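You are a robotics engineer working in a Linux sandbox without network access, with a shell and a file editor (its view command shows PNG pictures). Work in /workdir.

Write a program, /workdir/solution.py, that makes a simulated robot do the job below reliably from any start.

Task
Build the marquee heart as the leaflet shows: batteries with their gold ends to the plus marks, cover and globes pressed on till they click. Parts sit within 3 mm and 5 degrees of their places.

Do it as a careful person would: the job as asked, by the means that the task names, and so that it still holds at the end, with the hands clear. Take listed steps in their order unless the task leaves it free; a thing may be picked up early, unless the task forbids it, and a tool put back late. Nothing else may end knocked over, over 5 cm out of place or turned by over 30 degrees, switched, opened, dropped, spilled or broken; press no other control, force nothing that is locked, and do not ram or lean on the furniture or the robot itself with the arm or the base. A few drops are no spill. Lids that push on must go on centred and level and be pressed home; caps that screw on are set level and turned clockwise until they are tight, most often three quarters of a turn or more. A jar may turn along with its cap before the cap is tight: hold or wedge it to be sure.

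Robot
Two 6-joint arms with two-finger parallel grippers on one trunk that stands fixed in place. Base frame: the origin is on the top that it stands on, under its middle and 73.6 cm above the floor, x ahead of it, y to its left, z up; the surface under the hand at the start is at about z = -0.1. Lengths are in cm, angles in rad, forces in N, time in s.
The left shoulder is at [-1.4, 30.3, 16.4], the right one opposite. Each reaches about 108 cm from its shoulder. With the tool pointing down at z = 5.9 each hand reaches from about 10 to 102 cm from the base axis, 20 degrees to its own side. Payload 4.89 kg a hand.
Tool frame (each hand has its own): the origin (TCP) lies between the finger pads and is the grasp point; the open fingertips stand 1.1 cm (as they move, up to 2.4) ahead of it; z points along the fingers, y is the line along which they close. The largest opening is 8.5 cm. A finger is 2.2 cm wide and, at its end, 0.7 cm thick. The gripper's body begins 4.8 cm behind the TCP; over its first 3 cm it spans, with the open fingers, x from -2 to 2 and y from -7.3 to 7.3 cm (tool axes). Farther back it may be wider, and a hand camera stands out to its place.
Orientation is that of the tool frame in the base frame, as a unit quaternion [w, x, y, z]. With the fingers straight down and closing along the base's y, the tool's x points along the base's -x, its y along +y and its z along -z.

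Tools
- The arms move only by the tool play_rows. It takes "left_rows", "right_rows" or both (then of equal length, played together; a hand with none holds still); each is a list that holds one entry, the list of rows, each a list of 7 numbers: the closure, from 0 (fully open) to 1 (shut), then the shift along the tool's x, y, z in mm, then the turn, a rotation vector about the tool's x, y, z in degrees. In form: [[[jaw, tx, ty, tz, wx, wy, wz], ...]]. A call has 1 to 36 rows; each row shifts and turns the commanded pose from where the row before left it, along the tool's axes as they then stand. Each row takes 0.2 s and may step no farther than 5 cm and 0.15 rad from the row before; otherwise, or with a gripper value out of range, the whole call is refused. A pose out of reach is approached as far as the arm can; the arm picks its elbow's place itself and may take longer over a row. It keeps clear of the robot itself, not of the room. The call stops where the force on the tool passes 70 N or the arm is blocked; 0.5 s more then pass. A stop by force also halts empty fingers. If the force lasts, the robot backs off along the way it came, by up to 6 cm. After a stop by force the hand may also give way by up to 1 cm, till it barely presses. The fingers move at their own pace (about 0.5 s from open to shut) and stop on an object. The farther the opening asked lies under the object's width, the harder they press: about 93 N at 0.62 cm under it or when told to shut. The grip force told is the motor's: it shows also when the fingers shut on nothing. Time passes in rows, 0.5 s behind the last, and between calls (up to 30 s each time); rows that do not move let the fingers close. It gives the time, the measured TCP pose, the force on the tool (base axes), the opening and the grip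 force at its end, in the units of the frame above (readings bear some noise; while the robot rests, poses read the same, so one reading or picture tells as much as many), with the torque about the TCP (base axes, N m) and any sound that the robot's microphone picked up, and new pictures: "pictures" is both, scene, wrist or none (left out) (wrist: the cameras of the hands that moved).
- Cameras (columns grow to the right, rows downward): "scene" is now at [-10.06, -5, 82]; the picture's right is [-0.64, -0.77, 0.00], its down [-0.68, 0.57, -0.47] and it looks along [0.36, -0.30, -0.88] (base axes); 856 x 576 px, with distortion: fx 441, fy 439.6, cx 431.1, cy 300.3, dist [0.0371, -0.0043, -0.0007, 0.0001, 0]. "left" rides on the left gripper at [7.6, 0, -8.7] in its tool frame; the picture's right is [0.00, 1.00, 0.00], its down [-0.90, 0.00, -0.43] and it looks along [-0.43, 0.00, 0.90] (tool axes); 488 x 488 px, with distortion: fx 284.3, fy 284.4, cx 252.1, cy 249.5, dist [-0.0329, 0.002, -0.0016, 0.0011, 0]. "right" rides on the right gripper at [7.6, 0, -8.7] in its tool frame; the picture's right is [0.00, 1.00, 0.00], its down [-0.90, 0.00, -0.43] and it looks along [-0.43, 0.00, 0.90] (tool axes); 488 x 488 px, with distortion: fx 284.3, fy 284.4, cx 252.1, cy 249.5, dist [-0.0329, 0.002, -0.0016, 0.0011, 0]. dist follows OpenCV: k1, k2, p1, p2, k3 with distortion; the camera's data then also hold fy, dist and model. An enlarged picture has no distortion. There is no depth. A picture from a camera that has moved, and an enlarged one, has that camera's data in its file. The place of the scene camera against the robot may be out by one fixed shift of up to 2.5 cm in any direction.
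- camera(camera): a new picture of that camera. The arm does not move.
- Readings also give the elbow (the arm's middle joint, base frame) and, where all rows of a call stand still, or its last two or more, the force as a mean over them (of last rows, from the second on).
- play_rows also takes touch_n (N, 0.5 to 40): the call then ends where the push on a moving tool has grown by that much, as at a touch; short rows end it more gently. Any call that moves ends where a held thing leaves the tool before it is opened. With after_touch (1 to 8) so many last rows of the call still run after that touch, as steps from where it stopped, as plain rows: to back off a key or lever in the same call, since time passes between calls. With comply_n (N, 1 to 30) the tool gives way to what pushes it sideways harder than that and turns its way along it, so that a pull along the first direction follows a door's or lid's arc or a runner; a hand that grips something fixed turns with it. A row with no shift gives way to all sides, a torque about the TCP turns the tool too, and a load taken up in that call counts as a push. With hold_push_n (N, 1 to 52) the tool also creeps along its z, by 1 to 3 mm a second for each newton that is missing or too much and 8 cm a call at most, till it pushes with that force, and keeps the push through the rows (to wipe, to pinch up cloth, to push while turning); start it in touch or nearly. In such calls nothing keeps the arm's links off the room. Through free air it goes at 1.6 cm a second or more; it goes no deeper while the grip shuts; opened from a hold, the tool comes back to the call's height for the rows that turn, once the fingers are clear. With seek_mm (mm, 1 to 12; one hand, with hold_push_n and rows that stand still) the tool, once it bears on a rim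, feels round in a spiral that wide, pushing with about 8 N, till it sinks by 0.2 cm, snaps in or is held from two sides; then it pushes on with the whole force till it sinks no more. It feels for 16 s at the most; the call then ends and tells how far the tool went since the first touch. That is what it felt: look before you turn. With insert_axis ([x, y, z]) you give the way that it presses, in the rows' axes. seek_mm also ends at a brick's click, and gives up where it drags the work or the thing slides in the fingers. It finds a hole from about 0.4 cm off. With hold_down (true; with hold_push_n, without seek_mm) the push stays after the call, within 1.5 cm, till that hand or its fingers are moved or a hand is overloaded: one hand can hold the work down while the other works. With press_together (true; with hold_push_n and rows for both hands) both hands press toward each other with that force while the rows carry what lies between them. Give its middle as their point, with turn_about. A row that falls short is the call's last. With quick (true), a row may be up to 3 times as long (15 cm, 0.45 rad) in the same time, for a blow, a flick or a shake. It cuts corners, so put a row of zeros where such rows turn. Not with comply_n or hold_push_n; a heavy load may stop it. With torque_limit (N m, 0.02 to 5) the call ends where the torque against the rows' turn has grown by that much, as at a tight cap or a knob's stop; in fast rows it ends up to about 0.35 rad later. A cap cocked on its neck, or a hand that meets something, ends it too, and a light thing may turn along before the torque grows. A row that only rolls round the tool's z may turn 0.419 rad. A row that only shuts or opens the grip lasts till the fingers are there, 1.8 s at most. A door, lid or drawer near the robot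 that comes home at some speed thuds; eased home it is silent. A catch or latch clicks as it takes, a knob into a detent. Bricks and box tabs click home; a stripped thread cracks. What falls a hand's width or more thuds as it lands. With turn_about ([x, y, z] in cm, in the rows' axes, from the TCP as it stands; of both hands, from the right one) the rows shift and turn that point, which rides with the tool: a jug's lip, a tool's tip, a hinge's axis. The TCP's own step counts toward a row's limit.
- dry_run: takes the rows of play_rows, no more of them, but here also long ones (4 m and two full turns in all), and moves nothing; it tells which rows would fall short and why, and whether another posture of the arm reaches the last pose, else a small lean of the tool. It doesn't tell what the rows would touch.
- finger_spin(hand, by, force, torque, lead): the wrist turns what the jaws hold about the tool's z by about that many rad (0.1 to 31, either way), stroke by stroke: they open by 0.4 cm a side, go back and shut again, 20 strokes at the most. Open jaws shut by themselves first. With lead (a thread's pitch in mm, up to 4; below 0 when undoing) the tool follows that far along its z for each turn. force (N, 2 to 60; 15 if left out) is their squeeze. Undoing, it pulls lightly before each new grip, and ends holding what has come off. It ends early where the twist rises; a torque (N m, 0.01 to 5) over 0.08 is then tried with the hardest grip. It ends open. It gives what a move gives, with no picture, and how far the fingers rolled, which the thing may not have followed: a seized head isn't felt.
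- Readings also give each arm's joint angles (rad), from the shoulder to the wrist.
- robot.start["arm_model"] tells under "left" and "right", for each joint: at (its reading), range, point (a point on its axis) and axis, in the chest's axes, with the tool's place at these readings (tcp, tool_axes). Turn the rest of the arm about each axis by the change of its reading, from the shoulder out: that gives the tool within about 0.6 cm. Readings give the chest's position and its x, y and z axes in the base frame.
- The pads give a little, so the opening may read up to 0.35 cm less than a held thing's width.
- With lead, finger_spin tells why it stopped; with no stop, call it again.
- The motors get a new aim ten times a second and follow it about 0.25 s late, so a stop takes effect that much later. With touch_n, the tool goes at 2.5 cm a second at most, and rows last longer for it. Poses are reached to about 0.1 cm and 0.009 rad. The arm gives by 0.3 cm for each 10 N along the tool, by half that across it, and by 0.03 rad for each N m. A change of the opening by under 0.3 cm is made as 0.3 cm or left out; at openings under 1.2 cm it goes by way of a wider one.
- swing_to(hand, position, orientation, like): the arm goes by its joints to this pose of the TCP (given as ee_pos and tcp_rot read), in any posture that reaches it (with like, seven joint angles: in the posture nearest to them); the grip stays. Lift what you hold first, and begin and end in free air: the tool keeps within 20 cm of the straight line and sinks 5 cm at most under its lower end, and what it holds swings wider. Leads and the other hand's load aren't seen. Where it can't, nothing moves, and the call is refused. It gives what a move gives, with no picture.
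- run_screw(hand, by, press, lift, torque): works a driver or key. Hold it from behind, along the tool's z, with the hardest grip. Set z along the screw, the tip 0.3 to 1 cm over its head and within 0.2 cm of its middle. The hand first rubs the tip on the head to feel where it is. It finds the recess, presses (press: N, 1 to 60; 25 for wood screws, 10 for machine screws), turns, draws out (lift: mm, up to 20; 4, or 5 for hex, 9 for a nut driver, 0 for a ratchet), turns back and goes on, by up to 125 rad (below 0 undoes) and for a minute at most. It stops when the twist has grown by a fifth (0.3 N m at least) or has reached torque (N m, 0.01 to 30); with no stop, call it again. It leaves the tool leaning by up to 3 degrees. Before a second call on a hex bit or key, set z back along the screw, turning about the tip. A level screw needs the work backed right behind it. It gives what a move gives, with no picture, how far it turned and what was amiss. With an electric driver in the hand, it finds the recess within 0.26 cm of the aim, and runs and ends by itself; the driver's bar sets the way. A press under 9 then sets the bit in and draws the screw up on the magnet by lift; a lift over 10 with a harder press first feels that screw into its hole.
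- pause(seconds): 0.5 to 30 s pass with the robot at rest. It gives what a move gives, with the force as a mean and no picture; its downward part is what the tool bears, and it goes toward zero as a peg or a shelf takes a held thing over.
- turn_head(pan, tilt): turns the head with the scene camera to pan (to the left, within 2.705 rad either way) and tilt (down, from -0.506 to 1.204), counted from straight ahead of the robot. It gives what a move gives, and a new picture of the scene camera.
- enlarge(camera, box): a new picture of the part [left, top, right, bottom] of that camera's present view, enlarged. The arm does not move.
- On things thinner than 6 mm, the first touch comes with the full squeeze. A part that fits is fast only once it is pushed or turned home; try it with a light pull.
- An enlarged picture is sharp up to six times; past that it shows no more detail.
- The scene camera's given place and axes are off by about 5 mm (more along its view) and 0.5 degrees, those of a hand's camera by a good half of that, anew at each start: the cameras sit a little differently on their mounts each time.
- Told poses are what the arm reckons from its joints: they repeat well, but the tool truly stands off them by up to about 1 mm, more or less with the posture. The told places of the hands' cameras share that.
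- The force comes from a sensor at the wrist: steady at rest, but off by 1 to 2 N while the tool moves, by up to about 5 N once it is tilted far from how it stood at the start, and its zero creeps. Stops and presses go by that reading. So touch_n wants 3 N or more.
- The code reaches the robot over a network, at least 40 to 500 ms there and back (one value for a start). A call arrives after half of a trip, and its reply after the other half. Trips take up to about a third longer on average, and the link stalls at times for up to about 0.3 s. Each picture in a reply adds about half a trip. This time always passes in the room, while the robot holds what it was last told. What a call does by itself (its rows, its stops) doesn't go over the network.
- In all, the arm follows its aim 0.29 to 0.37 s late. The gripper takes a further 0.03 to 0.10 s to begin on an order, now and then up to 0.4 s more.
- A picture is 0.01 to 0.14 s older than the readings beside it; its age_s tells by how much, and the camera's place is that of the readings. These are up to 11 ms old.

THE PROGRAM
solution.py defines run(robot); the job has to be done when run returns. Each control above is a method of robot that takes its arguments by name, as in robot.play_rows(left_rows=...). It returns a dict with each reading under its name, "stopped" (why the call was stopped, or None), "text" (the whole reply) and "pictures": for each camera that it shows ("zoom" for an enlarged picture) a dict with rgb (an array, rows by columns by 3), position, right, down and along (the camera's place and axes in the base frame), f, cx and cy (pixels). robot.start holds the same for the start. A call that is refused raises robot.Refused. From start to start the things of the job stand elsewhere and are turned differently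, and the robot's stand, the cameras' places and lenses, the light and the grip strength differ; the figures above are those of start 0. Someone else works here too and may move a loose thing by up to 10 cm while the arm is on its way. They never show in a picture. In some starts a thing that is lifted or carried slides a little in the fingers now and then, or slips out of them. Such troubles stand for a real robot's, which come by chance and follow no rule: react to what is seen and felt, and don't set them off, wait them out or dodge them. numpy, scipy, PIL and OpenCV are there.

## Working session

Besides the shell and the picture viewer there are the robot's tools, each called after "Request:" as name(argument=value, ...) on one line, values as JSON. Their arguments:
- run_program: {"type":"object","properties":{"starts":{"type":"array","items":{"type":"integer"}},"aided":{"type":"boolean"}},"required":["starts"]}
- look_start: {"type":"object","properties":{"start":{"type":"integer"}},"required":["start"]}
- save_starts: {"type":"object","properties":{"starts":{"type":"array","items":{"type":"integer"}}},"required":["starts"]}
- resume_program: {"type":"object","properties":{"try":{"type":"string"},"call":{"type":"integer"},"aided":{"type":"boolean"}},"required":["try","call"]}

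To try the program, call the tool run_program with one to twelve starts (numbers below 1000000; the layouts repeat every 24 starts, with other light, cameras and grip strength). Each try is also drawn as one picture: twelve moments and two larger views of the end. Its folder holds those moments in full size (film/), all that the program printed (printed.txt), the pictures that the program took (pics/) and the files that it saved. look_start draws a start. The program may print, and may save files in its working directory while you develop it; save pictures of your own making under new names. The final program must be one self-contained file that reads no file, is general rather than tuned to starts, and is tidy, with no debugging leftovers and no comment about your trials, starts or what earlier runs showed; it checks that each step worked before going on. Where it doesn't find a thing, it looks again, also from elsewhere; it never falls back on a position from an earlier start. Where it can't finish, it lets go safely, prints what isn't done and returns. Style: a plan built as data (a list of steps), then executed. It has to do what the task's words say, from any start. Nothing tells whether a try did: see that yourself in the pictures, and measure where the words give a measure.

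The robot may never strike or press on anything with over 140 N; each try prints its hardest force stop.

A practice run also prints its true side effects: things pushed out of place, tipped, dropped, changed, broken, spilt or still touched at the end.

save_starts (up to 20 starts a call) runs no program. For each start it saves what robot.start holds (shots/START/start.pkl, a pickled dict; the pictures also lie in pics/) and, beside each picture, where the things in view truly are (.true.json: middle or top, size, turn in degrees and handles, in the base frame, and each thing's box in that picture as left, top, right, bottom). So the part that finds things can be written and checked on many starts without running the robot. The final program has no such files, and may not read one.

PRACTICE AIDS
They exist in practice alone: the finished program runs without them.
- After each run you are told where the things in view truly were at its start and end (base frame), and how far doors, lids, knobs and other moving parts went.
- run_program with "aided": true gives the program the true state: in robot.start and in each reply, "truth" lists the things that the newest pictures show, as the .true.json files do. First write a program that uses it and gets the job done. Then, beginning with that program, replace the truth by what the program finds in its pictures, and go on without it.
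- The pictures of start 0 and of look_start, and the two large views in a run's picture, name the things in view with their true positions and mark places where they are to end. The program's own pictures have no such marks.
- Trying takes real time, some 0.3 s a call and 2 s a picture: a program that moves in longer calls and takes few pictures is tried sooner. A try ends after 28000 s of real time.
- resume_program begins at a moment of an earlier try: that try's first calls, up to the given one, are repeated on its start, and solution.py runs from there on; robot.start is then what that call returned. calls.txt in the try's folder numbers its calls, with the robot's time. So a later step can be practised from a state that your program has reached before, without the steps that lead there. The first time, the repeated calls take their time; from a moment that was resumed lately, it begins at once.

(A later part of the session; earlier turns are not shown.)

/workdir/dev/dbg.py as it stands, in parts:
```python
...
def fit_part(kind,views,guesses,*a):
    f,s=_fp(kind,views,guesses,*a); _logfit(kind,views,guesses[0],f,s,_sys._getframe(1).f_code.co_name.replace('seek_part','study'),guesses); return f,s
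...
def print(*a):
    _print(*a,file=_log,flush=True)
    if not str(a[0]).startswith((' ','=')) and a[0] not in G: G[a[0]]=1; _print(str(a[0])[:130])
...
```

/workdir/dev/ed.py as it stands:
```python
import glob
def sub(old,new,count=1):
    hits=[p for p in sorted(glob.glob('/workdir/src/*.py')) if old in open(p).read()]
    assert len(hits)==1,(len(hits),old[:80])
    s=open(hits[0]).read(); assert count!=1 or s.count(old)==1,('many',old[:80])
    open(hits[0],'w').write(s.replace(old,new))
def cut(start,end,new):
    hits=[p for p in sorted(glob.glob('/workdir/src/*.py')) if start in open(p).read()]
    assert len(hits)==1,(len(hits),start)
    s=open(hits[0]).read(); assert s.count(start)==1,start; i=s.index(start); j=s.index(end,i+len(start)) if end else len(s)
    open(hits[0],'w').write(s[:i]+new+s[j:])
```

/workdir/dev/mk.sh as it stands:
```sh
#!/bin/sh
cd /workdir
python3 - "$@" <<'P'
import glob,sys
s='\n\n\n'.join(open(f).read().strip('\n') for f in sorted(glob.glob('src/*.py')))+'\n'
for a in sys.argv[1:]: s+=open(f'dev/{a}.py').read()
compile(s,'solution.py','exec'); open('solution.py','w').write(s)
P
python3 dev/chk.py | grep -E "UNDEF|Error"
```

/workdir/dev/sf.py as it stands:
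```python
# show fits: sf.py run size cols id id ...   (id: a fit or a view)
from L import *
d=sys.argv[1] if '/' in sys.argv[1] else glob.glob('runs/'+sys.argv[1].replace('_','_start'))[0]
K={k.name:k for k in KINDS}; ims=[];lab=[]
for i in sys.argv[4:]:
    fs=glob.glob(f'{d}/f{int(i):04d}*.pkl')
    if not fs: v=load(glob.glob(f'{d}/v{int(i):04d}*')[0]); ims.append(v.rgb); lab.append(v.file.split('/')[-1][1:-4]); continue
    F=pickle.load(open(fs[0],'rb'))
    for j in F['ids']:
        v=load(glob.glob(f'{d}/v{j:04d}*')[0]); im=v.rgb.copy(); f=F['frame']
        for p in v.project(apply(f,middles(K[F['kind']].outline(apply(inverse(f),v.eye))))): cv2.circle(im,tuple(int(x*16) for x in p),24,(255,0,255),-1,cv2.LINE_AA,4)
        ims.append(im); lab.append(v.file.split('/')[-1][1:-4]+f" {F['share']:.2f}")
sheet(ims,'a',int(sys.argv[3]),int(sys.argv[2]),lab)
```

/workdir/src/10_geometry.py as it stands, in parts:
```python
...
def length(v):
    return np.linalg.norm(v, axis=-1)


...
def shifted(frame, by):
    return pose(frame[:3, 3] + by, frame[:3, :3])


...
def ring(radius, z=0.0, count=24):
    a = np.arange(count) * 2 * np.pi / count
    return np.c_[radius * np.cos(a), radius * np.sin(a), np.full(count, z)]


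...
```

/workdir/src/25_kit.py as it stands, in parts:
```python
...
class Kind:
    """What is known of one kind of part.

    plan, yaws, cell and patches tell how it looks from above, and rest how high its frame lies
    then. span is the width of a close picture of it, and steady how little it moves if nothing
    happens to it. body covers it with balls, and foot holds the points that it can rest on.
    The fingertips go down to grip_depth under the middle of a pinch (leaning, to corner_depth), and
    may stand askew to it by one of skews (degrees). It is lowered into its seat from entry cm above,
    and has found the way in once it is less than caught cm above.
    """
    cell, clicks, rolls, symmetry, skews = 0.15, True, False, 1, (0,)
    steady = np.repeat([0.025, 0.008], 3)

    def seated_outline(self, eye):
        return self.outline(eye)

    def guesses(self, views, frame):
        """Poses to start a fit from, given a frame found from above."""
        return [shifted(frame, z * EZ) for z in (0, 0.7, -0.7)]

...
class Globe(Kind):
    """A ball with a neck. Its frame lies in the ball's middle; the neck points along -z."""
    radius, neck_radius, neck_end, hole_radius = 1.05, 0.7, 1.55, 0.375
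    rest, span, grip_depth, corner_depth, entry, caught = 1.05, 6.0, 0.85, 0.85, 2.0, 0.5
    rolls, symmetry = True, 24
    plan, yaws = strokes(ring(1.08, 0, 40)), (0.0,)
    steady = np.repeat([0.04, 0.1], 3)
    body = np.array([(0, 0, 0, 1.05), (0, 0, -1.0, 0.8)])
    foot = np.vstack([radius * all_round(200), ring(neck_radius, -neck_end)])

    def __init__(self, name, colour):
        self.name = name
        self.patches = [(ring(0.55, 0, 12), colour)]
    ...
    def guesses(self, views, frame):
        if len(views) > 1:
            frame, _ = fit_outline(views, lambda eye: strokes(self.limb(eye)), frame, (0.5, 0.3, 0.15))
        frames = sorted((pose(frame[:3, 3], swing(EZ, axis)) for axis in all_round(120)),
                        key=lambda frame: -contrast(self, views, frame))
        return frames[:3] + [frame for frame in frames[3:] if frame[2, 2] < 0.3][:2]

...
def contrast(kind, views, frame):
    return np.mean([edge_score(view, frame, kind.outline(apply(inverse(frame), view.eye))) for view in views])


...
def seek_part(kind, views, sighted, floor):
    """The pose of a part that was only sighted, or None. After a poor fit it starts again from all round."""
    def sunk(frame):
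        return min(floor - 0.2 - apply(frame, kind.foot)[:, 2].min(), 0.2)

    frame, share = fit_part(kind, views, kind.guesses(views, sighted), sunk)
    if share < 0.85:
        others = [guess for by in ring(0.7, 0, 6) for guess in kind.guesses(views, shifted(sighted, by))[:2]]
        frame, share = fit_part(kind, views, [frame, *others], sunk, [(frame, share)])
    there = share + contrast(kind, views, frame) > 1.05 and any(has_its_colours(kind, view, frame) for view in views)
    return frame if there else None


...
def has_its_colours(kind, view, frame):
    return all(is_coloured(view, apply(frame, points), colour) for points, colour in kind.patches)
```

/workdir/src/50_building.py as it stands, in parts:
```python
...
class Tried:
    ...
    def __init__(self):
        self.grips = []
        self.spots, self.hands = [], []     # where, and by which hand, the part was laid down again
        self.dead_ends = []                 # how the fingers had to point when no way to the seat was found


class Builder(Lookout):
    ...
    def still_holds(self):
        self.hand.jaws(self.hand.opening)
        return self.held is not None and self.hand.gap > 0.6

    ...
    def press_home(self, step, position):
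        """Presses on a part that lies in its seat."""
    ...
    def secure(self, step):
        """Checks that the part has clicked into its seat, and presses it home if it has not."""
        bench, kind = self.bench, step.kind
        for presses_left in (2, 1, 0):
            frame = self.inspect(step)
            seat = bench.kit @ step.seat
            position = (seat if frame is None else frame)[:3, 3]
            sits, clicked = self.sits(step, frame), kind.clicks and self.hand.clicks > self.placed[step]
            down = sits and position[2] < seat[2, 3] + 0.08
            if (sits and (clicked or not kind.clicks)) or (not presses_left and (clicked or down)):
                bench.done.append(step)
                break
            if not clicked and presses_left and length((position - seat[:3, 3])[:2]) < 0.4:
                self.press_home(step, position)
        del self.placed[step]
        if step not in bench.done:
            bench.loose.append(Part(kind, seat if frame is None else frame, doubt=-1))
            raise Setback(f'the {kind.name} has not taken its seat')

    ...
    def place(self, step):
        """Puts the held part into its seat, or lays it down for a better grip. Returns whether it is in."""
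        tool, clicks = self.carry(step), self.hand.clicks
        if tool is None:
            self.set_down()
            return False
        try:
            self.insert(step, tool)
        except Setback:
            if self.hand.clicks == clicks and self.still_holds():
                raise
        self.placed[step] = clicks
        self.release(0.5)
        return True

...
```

```bash
cd /workdir && grep -v dry_run runs/031_start109/log.txt | grep -n -i "stop\|70 N\|force" | cut -c1-300; echo ----; grep -v dry_run runs/031_start110/log.txt | awk '/== the face/,/== white globe 1/' | cut -c1-300; echo ----;  grep -v dry_run runs/031_start113/log.txt | awk '/== white globe 4/,/== white globe 5/' | cut -c1-260; echo ----;  grep -v dry_run runs/031_start115/log.txt | awk '/== white globe 3/,/== white globe 4/' | cut -c1-260; echo ---; grep -v dry_run runs/031_start105/log.txt | awk '/== yellow globe 4/,/== yellow globe 5/' | cut -c1-260
```

```text
41:   [call 149 play_rows] ['heard: snap', 'stopped in row 1 (right hand): the force on the tool passed its limit at 70 N (the readings are from after the stop); the commanded pose is now the measured one']
42:  149 STOP from [ 31.1  -48.76   3.96] yaw -5 lean -0 roll -0 to [ 31.1  -48.71   3.74] yaw -5 lean -0 roll -0 1 now [ 31.21 -48.82   4.51] yaw -4 lean -0 roll -0 q [-0.81 -0.39  2.72  2.34  1.57 -0.73] want [-0.81 -0.36  2.74  2.38  1.57 -0.73] F [ 0.4 -1.5  0.7] gap 6.53 ["right joints allow a 
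----
== the face call 159 t 216 cpu 14
  163 study face 0.99 at [-5.43 33.51  0.82] moved [-0.27  0.16 -0.17] 4.3deg tilt 4
  168 grip right yaw 174 lean 4 roll 2 w 3.00 open 4.20 cost 0.00
  169 pick face 0.97 at [-5.47 33.48  0.82] moved [-0.03 -0.03  0.01] 0.2deg tilt 4
  175 check_grip face 0.83 at [0.04 0.01 2.64] moved [0.04 0.01 0.03] 0.3deg tilt 5
   [call 176 play_rows] ['stopped in row 25 (right hand): the held thing left the tool; the commanded pose is now the measured one']
  176 STOP from [ 31.27 -10.31   8.04] yaw 174 lean 4 roll 2 to [ 33.62 -44.33   8.81] yaw -96 lean -0 roll -0 59 now [ 32.2  -23.93  12.9 ] yaw 66 lean 2 roll -2 q [ 0.21 -0.36  2.45  2.09  1.62 -0.94] want [-0.59 -0.44  2.6   2.16  1.57  1.08] F [-0.3 -0.5 -0.7] gap 0.0 ["right joints allow a turn
the face: the right arm stopped short: stopped in row 25 (right hand): the held thing left the tool; the commanded pose is now the measured one
  186 study face 1.00 at [-3.42 21.17  0.87] moved [ 0.37 -0.3  -0.12] 3.7deg tilt 3
  190 grip right yaw 76 lean -3 roll 0 w 3.00 open 4.20 cost 0.00
  191 pick face 0.98 at [-3.43 21.17  0.88] moved [-0.02  0.01  0.01] 0.0deg tilt 3
  197 check_grip face 0.86 at [0.02 0.01 2.67] moved [0.02 0.01 0.04] 0.5deg tilt 3
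  200 check_grip face 0.84 at [0.01 0.02 2.68] moved [-0.01  0.01  0.02] 0.1deg tilt 0
  201 insert yaw -95 lean -0 roll 0 gap 3.0
    touch True [0. 0. 0.]
    press 0.00 -0.01/10N(5,2) 0.01/1N(7,0)
  210 inspect face 0.67 at [-0.04  0.03  3.86] moved [-0.04  0.03  0.  ] 0.1deg tilt 0
== white globe 1 call 214 t 297 cpu 19
----
== white globe 4 call 399 t 483 cpu 29
  402 study white globe 0.24 at [  4.83 -28.89   1.83] moved [ 0.06 -0.    0.15] 35.4deg tilt 115
  402 study white globe 0.39 at [  4.55 -29.42   2.13] moved [-0.27 -0.54  0.31] 64.1deg tilt 90
white globe 4: no white globe lies where one was seen
  410 study white globe 1.00 at [ 19.8  -24.12   0.16] moved [-0.    0.    0.01] 19.3deg tilt 75
  414 grip right yaw -166 lean 50 roll 0 w 2.72 open 3.92 cost 2.26
  415 pick white globe 1.00 at [ 19.82 -24.17   0.16] moved [ 0.02 -0.06  0.  ] 0.7deg tilt 76
  421 check_grip white globe 1.00 at [-0.42  0.01  1.81] moved [0.04 0.01 0.04] 1.5deg tilt 77
  421 SET DOWN
  430 study white globe 0.23 at [ -8.44 -27.66   1.36] moved [-0.01 -0.03  0.26] 85.6deg tilt 46
  430 study white globe 0.40 at [ -7.43 -28.65   1.29] moved [ 1.01 -0.99 -0.07] 74.4deg tilt 59
  434 grip right yaw 77 lean 45 roll 0 w 2.10 open 3.30 cost 0.25
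  435 pick white globe 0.50 at [ -7.43 -28.65   1.29] moved [ 0. -0. -0.] 0.9deg tilt 58
  441 check_grip white globe 0.66 at [-0.49 -0.09  1.79] moved [-0.02 -0.09 -0.04] 6.6deg tilt 60
  444 check_grip white globe 0.53 at [-0.49 -0.1   1.78] moved [-0. -0. -0.] 1.1deg tilt 1
  445 insert yaw -54 lean -15 roll -5 gap 2.03
    touch True [0.   0.   1.12]
    touch True [ 0.07 -0.1   1.12]
    touch True [-0.07  0.1   1.1 ]
    touch True [0.1  0.07 1.13]
    touch True [-0.1  -0.07  1.11]
    touch True [ 0.15 -0.2   1.11]
    touch True [-0.15  0.2   1.09]
    touch True [ 0.21 -0.03  1.1 ]
    touch True [-0.21  0.03  1.11]
    touch True [-0.03 -0.21  1.11]
    touch True [0.03 0.21 1.11]
white globe 4: the white globe does not go into its seat
  481 SET DOWN
  494 study white globe 1.00 at [ 8.17 17.31  1.01] moved [-0.   -0.    0.01] 157.7deg tilt 180
  499 grip right yaw 53 lean 50 roll 0 w 2.10 open 3.30 cost 3.27
  500 pick white globe 1.00 at [ 8.13 17.3   1.02] moved [-0.05 -0.01  0.01] 0.2deg tilt 180
  506 check_grip white globe 0.94 at [-0.46  0.02  1.83] moved [0.   0.02 0.01] 0.7deg tilt 180
  506 SET DOWN
  516 study white globe 1.00 at [ 3.54 19.51  1.06] moved [-0. -0. -0.] 5.6deg tilt 73
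  521 grip right yaw 49 lean 50 roll 0 w 2.10 open 3.30 cost 0.41
  522 pick white globe 1.00 at [ 3.53 19.52  1.07] moved [-0.02  0.01  0.  ] 0.6deg tilt 74
  528 check_grip white globe 1.00 at [-0.44  0.02  1.85] moved [0.02 0.02 0.02] 2.0deg tilt 76
  530 check_grip white globe 0.89 at [-0.45  0.03  1.84] moved [-0.01  0.01 -0.  ] 0.4deg tilt 0
  531 insert yaw -72 lean -26 roll 1 gap 2.03
    touch True [0.   0.   0.13]
    press 0.13 0.11/5N(0,1) 0.10/11N(0,2) 0.09/15N(2,1) 0.07/20N(1,3) 0.07/25N(2,3) 0.11/3N(1,3)
  544 inspect white globe 0.96 at [ 5.2  -9.33  5.52] moved [0.01 0.02 0.09] 0.4deg tilt 0
  548 PRESS HOME
   [call 561 play_rows] ['heard: snap']
    press 0.05 0.04/6N(1,1) 0.03/11N(4,2) 0.02/16N(5,2) 0.01/20N(3,1) -0.01/28N(5,2) -0.02/33N(4,1) -0.02/38N(4,2) -0.03/42N(3,1) -0.13/45N(2,1) -0.08/4N(4,0)
  566 inspect white globe 0.94 at [ 5.19 -9.36  5.42] moved [-0.   -0.01 -0.01] 0.1deg tilt 0
== white globe 5 call 570 t 714 cpu 51
----
== white globe 3 call 330 t 431 cpu 25
  333 study white globe 1.00 at [ 18.67 -22.93   0.1 ] moved [ 0.01 -0.01  0.01] 1.1deg tilt 76
  338 grip right yaw -79 lean 47 roll 0 w 3.39 open 4.59 cost 3.51
  339 pick white globe 1.00 at [ 18.66 -22.91   0.11] moved [-0.01  0.02  0.01] 0.1deg tilt 76
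  345 check_grip white globe 1.00 at [-0.48 -0.26  1.8 ] moved [-0.01 -0.26  0.08] 5.3deg tilt 81
  345 SET DOWN
white globe 3: there is no free spot for the white globe
  347 SET DOWN
  357 follow_shell shell 0.87 [ 31.23 -43.43   0.35] moved [ 0.09 -0.04  0.04] [ 0.    0.   -0.02]
  365 study white globe 1.00 at [ 8.89 19.35  1.04] moved [-0.   -0.01  0.03] 5.7deg tilt 73
  370 grip right yaw 51 lean 45 roll 0 w 2.10 open 3.30 cost 0.49
  371 pick white globe 1.00 at [ 8.82 19.4   1.04] moved [-0.07  0.05  0.  ] 0.6deg tilt 73
  377 check_grip white globe 0.94 at [-0.5   0.02  1.8 ] moved [-0.04  0.02 -0.02] 1.3deg tilt 73
  381 check_grip white globe 0.94 at [-0.52  0.04  1.79] moved [-0.01  0.02 -0.01] 1.3deg tilt 1
  382 insert yaw 167 lean -29 roll -1 gap 2.04
    touch True [0.  0.  0.5]
    press 0.50 0.32/1N(3,3) 0.10/0N(1,1) 0.08/8N(4,1) 0.07/14N(4,0) 0.06/20N(4,1) 0.05/26N(4,1) 0.08/2N(3,4)
  396 inspect white globe 0.94 at [ 4.85 -0.01  5.49] moved [ 0.   -0.01  0.06] 0.3deg tilt 0
  401 PRESS HOME
   [call 411 play_rows] ['heard: snap']
    press 0.12 0.09/5N(2,0) 0.07/10N(2,1) 0.06/16N(4,2) 0.05/22N(5,1) 0.02/26N(5,0) -0.07/30N(2,1) -0.03/4N(4,2)
  416 inspect white globe 0.96 at [ 4.83 -0.02  5.39] moved [-0.02 -0.02 -0.04] 0.2deg tilt 0
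== white globe 4 call 421 t 595 cpu 45
---
== yellow globe 4 call 503 t 879 cpu 44
  506 study yellow globe 1.00 at [ -0.85 -37.3    1.05] moved [-0.    0.    0.03] 2.1deg tilt 90
  512 grip right yaw -114 lean 50 roll 0 w 2.10 open 2.60 cost 2.22
  513 pick yellow globe 1.00 at [ -0.85 -37.32   1.05] moved [-0.   -0.02 -0.  ] 1.1deg tilt 89
yellow globe 4: the fingers met something beside the yellow globe
  526 study yellow globe 0.98 at [ -4.99 -37.21   1.09] moved [-0.   -0.    0.01] 8.8deg tilt 90
  532 grip right yaw 34 lean 45 roll 0 w 2.10 open 3.30 cost 1.29
  533 pick yellow globe 1.00 at [ -4.98 -37.18   1.08] moved [ 0.01  0.04 -0.01] 0.5deg tilt 89
  539 check_grip yellow globe 1.00 at [-0.47  0.    1.84] moved [0.   0.   0.01] 0.3deg tilt 89
  542 check_grip yellow globe 1.00 at [-0.48  0.    1.84] moved [-0.01  0.    0.01] 0.2deg tilt 0
  543 insert yaw 51 lean -44 roll -0 gap 2.04
   [call 545 play_rows] ['heard: snap']
    touch True [0.   0.   0.06]
    press 0.06 0.04/3N(0,1) 0.03/11N(1,3) 0.04/0N(0,1)
  553 inspect yellow globe 0.99 at [ 7.73 -4.74  5.39] moved [-0.02  0.   -0.04] 0.3deg tilt 0
== yellow globe 5 call 557 t 992 cpu 50
```

```bash
cd /workdir && grep -v dry_run runs/031_start109/log.txt | awk '/== battery 2/,/== the face/' | cut -c1-330; python3 dev/sf.py 031_113 400 4 402 421 430 435 441 444 2>&1 | tail -3; cp pics/a.png pics/b.png; python3 dev/sf.py 031_109 400 4 105 120 141 144 146 157 158 159 160 161 162 163 164 165 166 167 168 2>&1 | tail -3
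```

```text
== battery 2 call 72 t 103 cpu 11
  75 study battery 0.43 at [-14.13 -18.92   1.05] moved [-0.03 -0.18  0.33] 13.1deg tilt 103
  75 study battery 0.80 at [-14.19 -19.05   0.67] moved [-0.06 -0.13 -0.37] 14.0deg tilt 89
  80 grip right yaw -39 lean 46 roll 0 w 1.43 open 2.63 cost 2.39
  81 pick battery 0.98 at [-14.19 -19.05   0.67] moved [-0.01 -0.01  0.  ] 0.1deg tilt 89
  87 check_grip battery 0.96 at [-1.64  0.    1.26] moved [-0.02  0.   -0.02] 0.1deg tilt 89
  90 check_grip battery 0.96 at [-1.65  0.    1.25] moved [-0.01  0.   -0.01] 0.0deg tilt 90
  91 insert yaw 86 lean 45 roll 4 gap 1.43
    touch True [0.   0.   0.35]
    press 0.35 0.33/2N(2,1) 0.31/10N(2,2) 0.28/16N(3,2) 0.26/21N(3,5) 0.23/26N(4,3) 0.27/-2N(6,2)
  106 follow_shell shell 0.97 [ 31.16 -48.81   0.74] moved [-0.05  0.05  0.  ] [ 0.    0.   -0.39]
  105 inspect battery 0.73 at [1.16 0.06 1.85] moved [0.01 0.01 0.39] 0.2deg tilt 90
  109 PRESS HOME
   [call 113 play_rows] ['heard: snap']
    press 0.02 0.00/4N(2,2) -0.01/11N(1,3) 0.01/2N(4,2)
  120 inspect battery 0.78 at [1.16 0.07 1.6 ] moved [0.01 0.02 0.14] 0.2deg tilt 90
== the cover call 124 t 172 cpu 15
  128 study cover 0.75 at [-13.62 -34.4    0.85] moved [-0.01 -0.   -0.1 ] 1.2deg tilt 0
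  128 study cover 0.75 at [-13.62 -34.4    0.85] moved [0. 0. 0.] 0.0deg tilt 0
  132 grip right yaw 61 lean -0 roll 0 w 6.50 open 7.70 cost 0.21
  133 pick cover 1.00 at [-13.62 -34.39   0.87] moved [0.01 0.01 0.02] 0.1deg tilt 0
  139 check_grip cover 0.99 at [0.06 0.01 1.11] moved [0.06 0.01 0.03] 0.2deg tilt 0
  142 check_grip cover 0.99 at [0.06 0.01 1.11] moved [ 0.  0. -0.] 0.2deg tilt 0
  143 insert yaw -5 lean -0 roll -0 gap 6.53
    touch True [0.   0.   0.12]
   [call 149 play_rows] ['heard: snap', 'stopped in row 1 (right hand): the force on the tool passed its limit at 70 N (the readings are from after the stop); the commanded pose is now the measured one']
  149 STOP from [ 31.1  -48.76   3.96] yaw -5 lean -0 roll -0 to [ 31.1  -48.71   3.74] yaw -5 lean -0 roll -0 1 now [ 31.21 -48.82   4.51] yaw -4 lean -0 roll -0 q [-0.81 -0.39  2.72  2.34  1.57 -0.73] want [-0.81 -0.36  2.74  2.38  1.57 -0.73] F [ 0.4 -1.5  0.7] gap 6.53 ["right joints allow a turn about the tool's z of: [3.66
  154 inspect cover 0.90 at [0.01 0.01 2.66] moved [0.01 0.01 0.01] 0.1deg tilt 0
== the face call 158 t 216 cpu 17
    if not fs: v=load(glob.glob(f'{d}/v{int(i):04d}*')[0]); ims.append(v.rgb); lab.append(v.file.split('/')[-1][1:-4]); continue
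                      ~~~~~~~~~~~~~~~~~~~~~~~~~~~~~~~~^^^
IndexError: list index out of range
```

View /workdir/pics/b.png

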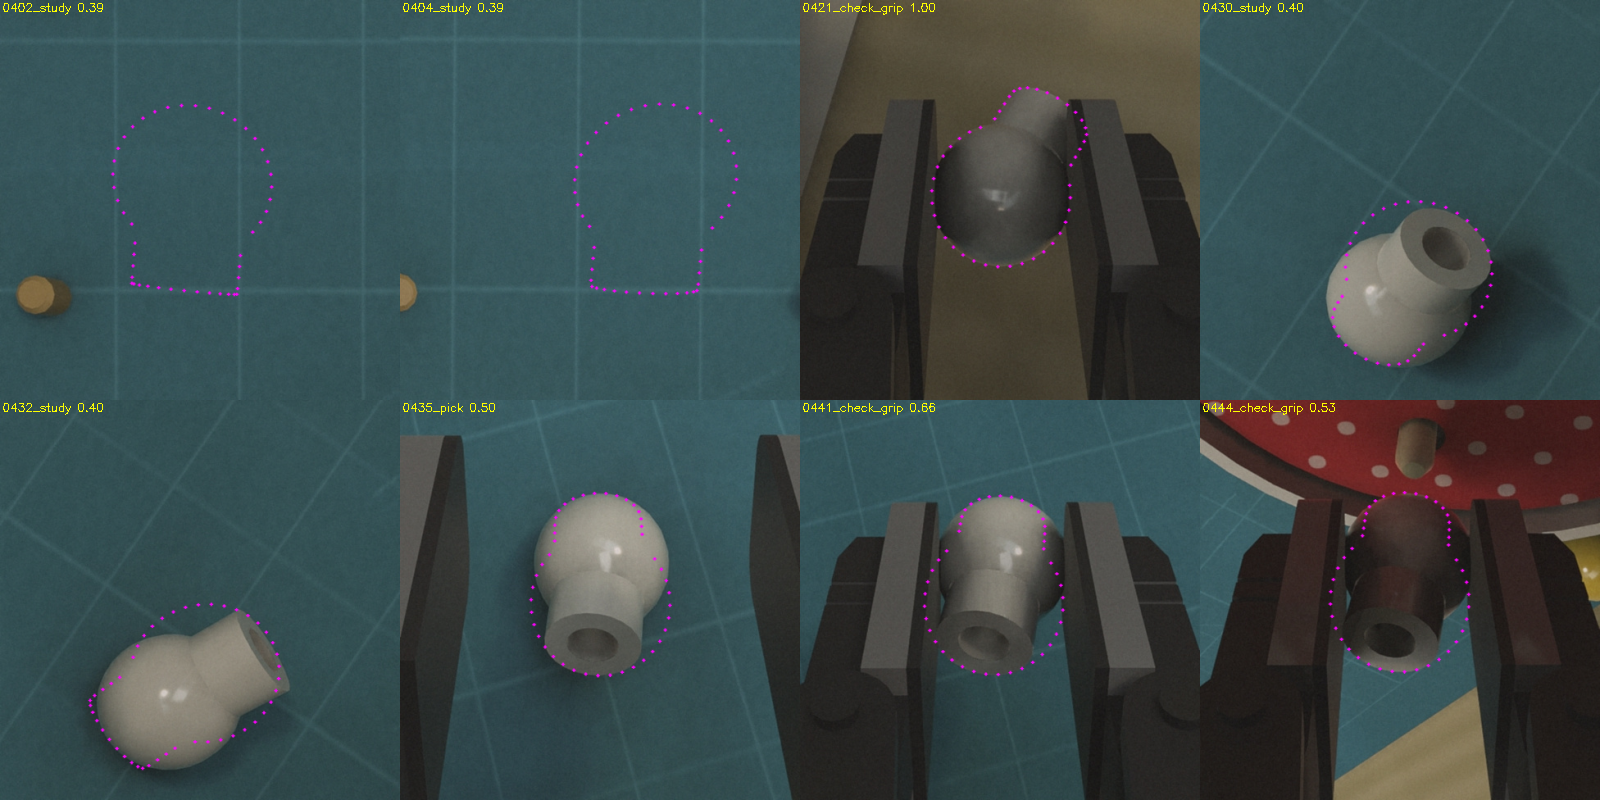

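View /workdir/pics/a.png

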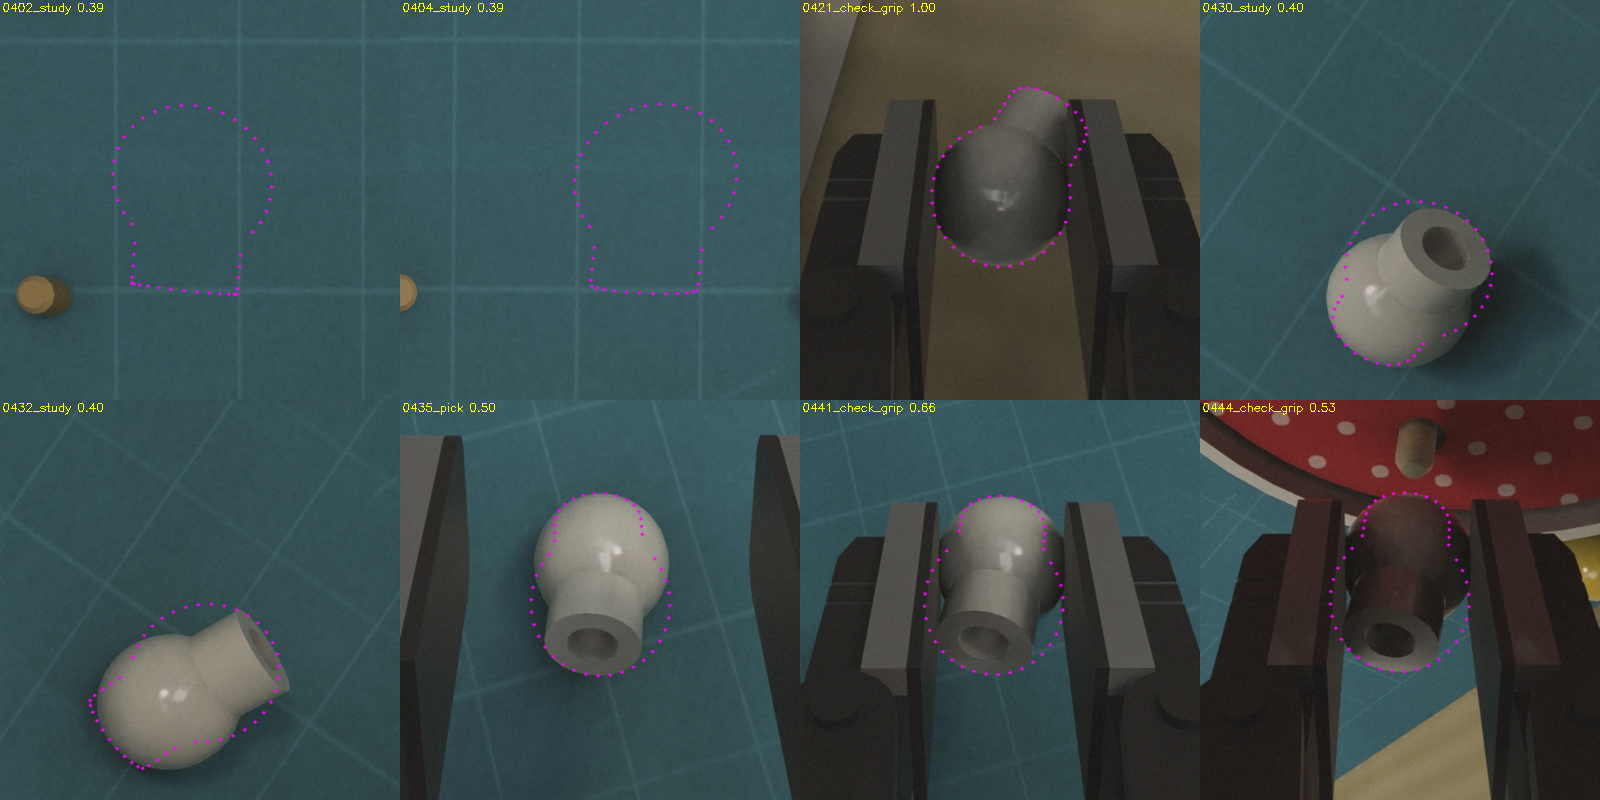

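```bash
cd /workdir && python3 - <<'P'
import glob,re,collections,numpy as np
d=collections.defaultdict(list); z=collections.defaultdict(list)
S={'battery':1.46,'cover':2.65,'face':3.86,'white globe':5.43,'yellow globe':5.43}
for f in sorted(glob.glob('runs/03[01]_*/log.txt')+glob.glob('runs/026_*/log.txt')):
    L=[l for l in open(f) if 'dry_run' not in l]
    for i,l in enumerate(L):
        if ' grip ' in l and ' study ' in L[i-1]:
            m=re.search(r'(\d+) study ([a-z ]+) ([0-9.]+) at',L[i-1])
            d[m[2]].append((float(m[3]),f[5:8]+'_'+f[14:-8],m[1]))
        if l.startswith('==') and ' inspect ' in L[i-1]:
            m=re.search(r'(\d+) inspect ([a-z ]+) ([0-9.]+) at \[(.*?)\]',L[i-1])
            z[m[2]].append((round(float(m[4].split()[2])-S[m[2]],2),f[5:8]+'_'+f[14:-8],m[1]))
for k,v in d.items():
    v.sort(); print(k,len(v),v[:9])
print()
for k,v in z.items():
    v.sort(); print(k,len(v),np.percentile([a[0] for a in v],[0,10,50,90,100]),v[-5:])
P
cat dev/L.py
```

```text
battery 108 [(0.64, '030_66', '107'), (0.66, '026_50', '70'), (0.69, '031_110', '41'), (0.71, '026_52', '139'), (0.72, '026_71', '436'), (0.72, '030_59', '40'), (0.73, '026_57', '41'), (0.78, '026_56', '40'), (0.78, '030_63', '98')]
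cover 34 [(0.6, '031_112', '142'), (0.73, '031_115', '132'), (0.74, '031_108', '123'), (0.75, '031_109', '128'), (0.76, '030_70', '114'), (0.79, '026_51', '135'), (0.86, '026_49', '148'), (0.86, '031_117', '108'), (0.89, '030_63', '149')]
face 35 [(0.83, '030_82', '168'), (0.87, '030_59', '155'), (0.88, '026_51', '184'), (0.93, '030_66', '265'), (0.94, '031_117', '141'), (0.96, '030_63', '180'), (0.96, '030_75', '169'), (0.96, '030_78', '219'), (0.96, '030_95', '243')]
white globe 274 [(0.4, '031_113', '430'), (0.89, '031_104', '276'), (0.9, '026_54', '456'), (0.91, '031_115', '253'), (0.94, '026_56', '423'), (0.94, '026_57', '213'), (0.94, '026_61', '387'), (0.94, '030_76', '383'), (0.95, '026_56', '343')]
yellow globe 255 [(0.45, '030_95', '651'), (0.85, '030_82', '613'), (0.88, '031_108', '458'), (0.9, '030_70', '818'), (0.92, '030_59', '481'), (0.93, '026_56', '565'), (0.93, '026_61', '423'), (0.93, '031_108', '437'), (0.93, '031_97', '470')]

battery 68 [-0.1   -0.06   0.     0.093  0.19 ] [(0.14, '031_109', '120'), (0.15, '026_61', '144'), (0.15, '030_95', '66'), (0.17, '026_71', '73'), (0.19, '030_70', '107')]
cover 33 [-0.07  -0.054  0.01   0.03   0.04 ] [(0.03, '031_108', '148'), (0.03, '031_110', '155'), (0.04, '026_54', '171'), (0.04, '030_72', '201'), (0.04, '030_76', '182')]
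face 33 [-0.05  -0.038  0.     0.03   0.14 ] [(0.03, '030_76', '214'), (0.03, '031_109', '186'), (0.05, '031_117', '164'), (0.07, '030_82', '194'), (0.14, '026_50', '221')]
white globe 163 [-0.1  -0.03  0.01  0.05  0.08] [(0.08, '026_64', '536'), (0.08, '030_59', '360'), (0.08, '030_82', '224'), (0.08, '030_95', '321'), (0.08, '031_109', '251')]
yellow globe 125 [-0.13 -0.05  0.    0.03  0.12] [(0.05, '031_117', '604'), (0.06, '026_64', '801'), (0.06, '031_105', '467'), (0.09, '026_50', '549'), (0.12, '026_49', '700')]
import glob,pickle,sys,os
_src=''.join(open(f).read() for f in sorted(glob.glob('/workdir/src/*.py')))
exec(compile(_src,'sol','exec'))
np.set_printoptions(precision=2,suppress=True,linewidth=190)
def load(f):
    d=pickle.load(open(f,'rb')); dd=dict(d['data']); dd['rgb']=np.ascontiguousarray(cv2.imdecode(dd['rgb'],1)[...,::-1])
    v=View(dd,d['frame']); v.tool=d['tool']; v.gap=d['gap']; v.white=d.get('white'); v.d=d; v.file=f; return v
def startview(s,c):
    p=pickle.load(open(f'/workdir/shots/{s}/start.pkl','rb'))['pictures'][c]; return View(p,camera_pose(p))
def sheet(ims,out,cols,size=None,labels=None):
    ims=[np.ascontiguousarray(i if i.ndim==3 else np.dstack([i]*3)) for i in ims]
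    if size: ims=[cv2.resize(i,(size,int(size*i.shape[0]/i.shape[1])),interpolation=cv2.INTER_AREA) for i in ims]
    h=max(i.shape[0] for i in ims);w=max(i.shape[1] for i in ims)
    W=np.zeros((h*((len(ims)+cols-1)//cols),w*cols,3),np.uint8)
    for k,i in enumerate(ims):
        i=i.copy()
        if labels: cv2.putText(i,str(labels[k]),(2,11),0,.38,(255,255,0),1)
        W[k//cols*h:k//cols*h+i.shape[0],k%cols*w:k%cols*w+i.shape[1]]=i
    cv2.imwrite('/workdir/pics/'+out+'.png',W[...,::-1])
def calrun(d):
    kit,c=pickle.load(open('/workdir/dev/cal.pkl','rb'))[d]; kit=shifted(kit,-.1*EZ)
    def ld(pat):
        o=[load(f) for f in sorted(glob.glob(d+'/*'+pat+'.pkl'))]
        for v in o: v.frame=v.frame@c
        return o
    return kit,ld
RUNS=sorted(glob.glob('runs/009*'))
from types import SimpleNamespace as NS
def rebuild(f):
    """a Builder in the state of a saved view (no loose parts)"""
    v=load(f); n=int(f.split('start')[1].split('/')[0])%24
    st=pickle.load(open(f'/workdir/shots/{n}/start.pkl','rb'))
    B=Builder(NS(start=st,Refused=KeyError)); b=B.bench; b.kit=v.d['kit']; b.board=v.d.get('board',b.kit); b.leaflet=v.d['leaflet']; K={k.name:k for k in KINDS}
    b.done=[Step(k,K[k],inverse(b.kit)@fr) for k,fr in v.d['fitted']]; b.plus_marks=[np.array([x,-4.095,.42]) for x in SLOTS]
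    def put(h,t): h.aim=t; h.reply=dict(h.reply); h.reply[h.name+'_joint angles']=np.insert(h.linkage.joints(t,-.1),2,0); h.allowed=lambda p:True
    B.hand=getattr(b,v.d['hand']); put(B.hand,v.tool); B.hand.white=v.white
    o=b.other(B.hand); o.travel_to_any=lambda ps:put(o,next(ps)); o.aim=pose(); B.park(o,b.kit[1,3]); del o.travel_to_any
    return B,v
def V(run,i): return glob.glob(f"runs/{run.replace('_','_start')}/v{i:04d}*")[0]
def FIT(run,i): return pickle.load(open(glob.glob(f"runs/{run.replace('_','_start')}/f{i:04d}*")[0],'rb'))
from itertools import islice
def att(t): return f'yaw {((heading(t[:3,1])+np.pi/2)%(2*np.pi)-np.pi)/DEG:.0f} lean {np.arcsin(t[2,0])/DEG:.0f} roll {np.arcsin(t[2,1])/DEG:.0f}'
```

```bash
cd /workdir && cat > dev/t.py <<'P'
from ed import *
sub('''    if share < 0.85:
        others = [guess for by in ring(0.7, 0, 6) for guess in kind.guesses(views, shifted(sighted, by))[:2]]
        frame, share = fit_part(kind, views, [frame, *others], sunk, [(frame, share)])
    there = share + contrast(kind, views, frame) > 1.05 and any(has_its_colours(kind, view, frame) for view in views)
    return frame if there else None
''','''    for radius in (0.7, 1.6):
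        if share < 0.85:
            others = [guess for by in ring(radius, 0, 6) for guess in kind.guesses(views, shifted(sighted, by))[:2]]
            frame, share = fit_part(kind, views, [frame, *others], sunk, [(frame, share)])
    fits = share > max(1.05 - contrast(kind, views, frame), 0.5)
    return frame if fits and any(has_its_colours(kind, view, frame) for view in views) else None
''')
P
python3 dev/t.py; cat dev/dbg.py | sed -n 20,60p
```

```text
    v=_pic(self,target,span)
    r=self.robot.last; d=dict(list(r['pictures'].values())[0]); d['rgb']=cv2.imencode('.jpg',np.ascontiguousarray(d['rgb'][...,::-1]),[cv2.IMWRITE_JPEG_QUALITY,95,cv2.IMWRITE_JPEG_SAMPLING_FACTOR,cv2.IMWRITE_JPEG_SAMPLING_FACTOR_444])[1]
    tag=_sys._getframe(1).f_code.co_name.strip('<>_')
    v.id=self.robot.n; G['bench']=self.bench
    _pk.dump(dict(data=d,frame=v.frame,tool=v.tool,gap=v.gap,white=v.white,hand=self.name,target=target,truth=r.get('truth'),kit=self.bench.kit,board=self.bench.board,leaflet=self.bench.leaflet,fitted=[(p.kind.name,p.frame) for p in self.bench.fitted()]),open(f'v{self.robot.n:04d}_{tag}.pkl','wb'))
    return v
Hand.picture=_picture
np.set_printoptions(precision=2,suppress=True,linewidth=170)
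def _logfit(kind,views,g,f,s,who,guesses):
    kit=G['bench'].kit; ref=views[0].tool if 'grip' in who else kit; ax=0 if kind is BATTERY else 2
    ang=between(f[:3,ax],g[:3,ax]) if kind not in(COVER,FACE) else kind.skew(f,g)
    print(f'  {views[0].id} {who} {kind.name} {s:.2f} at',apply(inverse(ref),f[:3,3]),'moved',(f[:3,3]-g[:3,3])@ref[:3,:3],f'{ang/DEG:.1f}deg tilt {between(f[:3,ax],EZ)/DEG:.0f}')
    _pk.dump(dict(kind=kind.name,ids=[v.id for v in views],guesses=guesses,frame=f,share=s),open(f'f{views[0].id:04d}_{who}.pkl','wb'))
_fp,_rp=fit_part,refit_part
def fit_part(kind,views,guesses,*a):
    f,s=_fp(kind,views,guesses,*a); _logfit(kind,views,guesses[0],f,s,_sys._getframe(1).f_code.co_name.replace('seek_part','study'),guesses); return f,s
def refit_part(kind,views,g,*a):
    f,s=_rp(kind,views,g,*a); _logfit(kind,views,g,f,s,_sys._getframe(1).f_code.co_name,[g]); return f,s
_fo=fit_outline
def fit_outline(views,outline,frame,*a,**k):
    f,s=_fo(views,outline,frame,*a,**k); who=_sys._getframe(1).f_code.co_name
    if getattr(outline,'__name__','')=='shell_outline' and (who=='calibrate' or s<.75 or length(f[:3,3]-frame[:3,3])>.04): print(f'  {views[0].id} {who} shell {s:.2f}',f[:3,3],'moved',f[:3,3]-frame[:3,3],turn_vector(frame[:3,:3].T@f[:3,:3])/DEG)
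    return f,s
def _wrap(cls,name,before=None,after=None):
    f=getattr(cls,name)
    def g(self,*a,**k):
        if before: before(self,*a,**k)
        r=f(self,*a,**k)
        if after: after(self,r,*a,**k)
        return r
    setattr(cls,name,g)
def _att(t): return f'yaw {wrap(heading(t[:3,1])-np.pi/2)/DEG:.0f} lean {np.arcsin(t[2,0])/DEG:.0f} roll {np.arcsin(t[2,1])/DEG:.0f}'
_wrap(Builder,'do',lambda s,st:print(f'== {st.name} call {s.robot.n} t {s.robot.clock:.0f} cpu {_time.process_time():.0f}'))
_wrap(Builder,'approach',None,lambda s,g,*a:print(f'  {s.robot.n} grip {s.hand.name} {_att(g.tool)} w {g.width:.2f} open {g.opening:.2f} cost {g.cost:.2f}'))
_wrap(Builder,'set_down',lambda s,*a:print(f'  {s.robot.n} SET DOWN'))
_wrap(Lookout,'survey',None,lambda s,r,*a:print(f'  {s.robot.n} survey',' '.join(f'{p.kind.name[0]}{apply(inverse(s.bench.kit),p.position)[:2].round().astype(int).tolist()}'+('?' if p.doubt>.5 else '') for p in s.bench.loose),'leaflet',apply(inverse(s.bench.kit),s.bench.leaflet[:3,3])))
_wrap(Builder,'insert',lambda s,st,t:(G.update(seat=t),print(f'  {s.robot.n} insert {_att(t)} gap {s.hand.gap}')))
_wrap(Builder,'press',lambda s,kind,home,f0,*a:G.update(home=home,f0=f0,p0=s.hand.measured()[:3,3],trace=[f'{s.hand.aim[2,3]-home:.2f}']),lambda s,r,*a:print('    press',' '.join(G.pop('trace'))))
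_wrap(Builder,'press_home',lambda s,*a:print(f'  {s.robot.n} PRESS HOME'))
def _slid(h,r,*a,**k):
    if 'trace' in G: G['trace'].append(f"{h.measured()[2,3]-G['home']:.2f}/{(h.read('force')-G['f0'])[2]:.0f}N({length((h.measured()[:3,3]-G['p0'])[:2])*100:.0f},{length((h.read('force')-G['f0'])[:2]):.0f})")
```

```bash
cd /workdir && cat > dev/t.py <<'P'
from ed import *
sub('''    for radius in (0.7, 1.6):
        if share < 0.85:
            others = [guess for by in ring(radius, 0, 6) for guess in kind.guesses(views, shifted(sighted, by))[:2]]
            frame, share = fit_part(kind, views, [frame, *others], sunk, [(frame, share)])
    fits = share > max(1.05 - contrast(kind, views, frame), 0.5)
''','''    if share < 0.85:
        others = [guess for by in ring(0.7, 0, 6) for guess in kind.guesses(views, shifted(sighted, by))[:2]]
        frame, share = fit_part(kind, views, [frame, *others], sunk, [(frame, share)])
    fits = share > max(1.05 - contrast(kind, views, frame), kind.least_share)
''')
sub('''    then. span is the width of a close picture of it, and steady how little it moves if nothing
    happens to it. body covers it with balls, and foot holds the points that it can rest on.
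''','''    then. span is the width of a close picture of it, in which least_share of its outline has to show,
    and steady is how little it moves if nothing happens to it.
    body covers it with balls, and foot holds the points that it can rest on.
''')
sub('''    cell, clicks, rolls, symmetry, skews = 0.15, True, False, 1, (0,)''','''    cell, least_share, clicks, rolls, symmetry, skews = 0.15, 0.4, True, False, 1, (0,)''')
sub('''    rolls, symmetry = True, 24''','''    least_share, rolls, symmetry = 0.62, True, 24''')
sub('''            if (sits and (clicked or not kind.clicks)) or (not presses_left and (clicked or down)):
                bench.done.append(step)
                break
            if not clicked and presses_left and length((position - seat[:3, 3])[:2]) < 0.4:
                self.press_home(step, position)
''','''            fast = clicked and not self.tried.jolted
            if (sits and (fast or not kind.clicks)) or (not presses_left and (clicked or down)):
                bench.done.append(step)
                break
            if not fast and presses_left and length((position - seat[:3, 3])[:2]) < 0.4:
                self.tried.jolted = False
                self.press_home(step, position)
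''')
sub('''            if self.hand.clicks == clicks and self.still_holds():
                raise
''','''            if self.hand.clicks == clicks and self.still_holds():
                raise
            self.tried.jolted = True
''')
sub('''        self.dead_ends = []                 # how the fingers had to point when no way to the seat was found
''','''        self.dead_ends = []                 # how the fingers had to point when no way to the seat was found
        self.jolted = False                 # whether a stop may have pulled the part out again after its click
''')
P
python3 dev/t.py; sh dev/mk.sh; python3 dev/chk.py; grep -v dry_run runs/031_start113/log.txt | awk '/== yellow globe 4/,/== yellow globe 5/' | cut -c1-200;  grep -v dry_run runs/031_start108/log.txt | awk '/== yellow globe 4/,/== yellow globe 5/' | cut -c1-200
```

```text
unknown attrs: ['Refused', 'start']
unused attrs/methods: []
== yellow globe 4 call 841 t 1068 cpu 67
  844 study yellow globe 1.00 at [  4.9  -37.72   0.94] moved [0.   0.01 0.03] 0.7deg tilt 90
  849 grip right yaw -168 lean 50 roll 0 w 2.10 open 3.30 cost 0.69
  850 pick yellow globe 1.00 at [  4.92 -37.76   0.94] moved [ 0.02 -0.05  0.01] 0.7deg tilt 89
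  856 check_grip yellow globe 0.94 at [-0.44  0.02  1.83] moved [0.02 0.02 0.01] 0.4deg tilt 90
  858 check_grip yellow globe 1.00 at [-0.45  0.03  1.83] moved [-0.  0. -0.] 0.3deg tilt 0
  859 insert yaw 42 lean -39 roll -0 gap 2.03
    touch True [0.   0.   0.55]
    touch True [0.09 0.08 0.51]
    touch True [-0.09 -0.08  0.71]
    touch True [-0.08  0.09  0.62]
    touch True [ 0.08 -0.09  0.62]
    touch True [0.18 0.17 0.66]
    touch True [-0.18 -0.17  0.89]
    touch True [0.01 0.21 0.16]
    press 0.16 0.13/7N(3,0) 0.11/13N(4,1) 0.10/20N(5,3) 0.09/26N(4,1) 0.13/3N(5,1)
  893 follow_shell shell 0.99 [ 37.14 -46.02   0.51] moved [-0.06  0.03 -0.  ] [0.   0.   0.13]
  892 inspect yellow globe 0.97 at [ 7.75 -4.7   5.54] moved [0.   0.04 0.11] 0.3deg tilt 0
  896 PRESS HOME
   [call 908 play_rows] ['heard: snap']
    press 0.13 0.12/5N(1,1) 0.11/9N(1,1) 0.10/15N(2,1) 0.09/20N(2,2) 0.08/27N(3,1) 0.07/32N(2,3) 0.07/37N(3,1) -0.04/40N(4,2) 0.01/2N(5,2)
  913 inspect yellow globe 1.00 at [ 7.73 -4.73  5.42] moved [-0.02  0.01 -0.01] 0.4deg tilt 0
== yellow globe 5 call 917 t 1170 cpu 69
== yellow globe 4 call 557 t 799 cpu 51
  562 study yellow globe 0.98 at [ -4.95 -43.42   0.06] moved [-0.    0.01  0.02] 16.4deg tilt 89
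  567 grip right yaw 88 lean 45 roll 0 w 3.36 open 4.56 cost 3.71
  568 pick yellow globe 1.00 at [ -4.97 -43.38   0.06] moved [-0.01  0.04 -0.  ] 1.2deg tilt 88
  574 check_grip yellow globe 0.92 at [-0.41 -0.26  1.87] moved [ 0.06 -0.26  0.13] 2.5deg tilt 89
  574 SET DOWN
  583 study yellow globe 1.00 at [ -8.03 -33.98   1.03] moved [ 0.   -0.    0.02] 6.5deg tilt 91
  587 grip right yaw -137 lean 50 roll 0 w 2.10 open 3.30 cost 0.71
  588 pick yellow globe 1.00 at [ -8.07 -33.99   1.03] moved [-0.04 -0.01 -0.01] 1.1deg tilt 89
  594 check_grip yellow globe 1.00 at [-0.45  0.02  1.84] moved [0.02 0.02 0.01] 0.7deg tilt 90
  597 check_grip yellow globe 0.97 at [-0.45  0.02  1.84] moved [-0.  0.  0.] 0.4deg tilt 0
  598 insert yaw 42 lean -39 roll -0 gap 2.04
    touch True [0.   0.   0.51]
    touch True [0.09 0.08 0.6 ]
    touch True [-0.09 -0.08  0.64]
    touch True [-0.08  0.09  0.13]
    press 0.13 0.11/7N(2,1) 0.10/14N(2,3) 0.09/20N(2,1) 0.07/25N(1,1) 0.13/4N(1,3)
  619 inspect yellow globe 1.00 at [ 7.7  -4.71  5.56] moved [-0.05  0.03  0.13] 0.3deg tilt 0
  623 PRESS HOME
   [call 632 play_rows] ['heard: snap']
    press 0.11 0.09/5N(3,0) 0.08/10N(3,0) 0.06/15N(4,1) 0.05/20N(6,0) -0.06/22N(3,0) -0.03/3N(2,1)
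  637 inspect yellow globe 1.00 at [ 7.73 -4.7   5.46] moved [-0.02  0.04  0.03] 0.4deg tilt 0
== yellow globe 5 call 641 t 934 cpu 59
```

```bash
cd /workdir && sh dev/mk.sh dbg; mkdir -p bak/032 && cp src/*.py bak/032/
```

```text
(no output)
```

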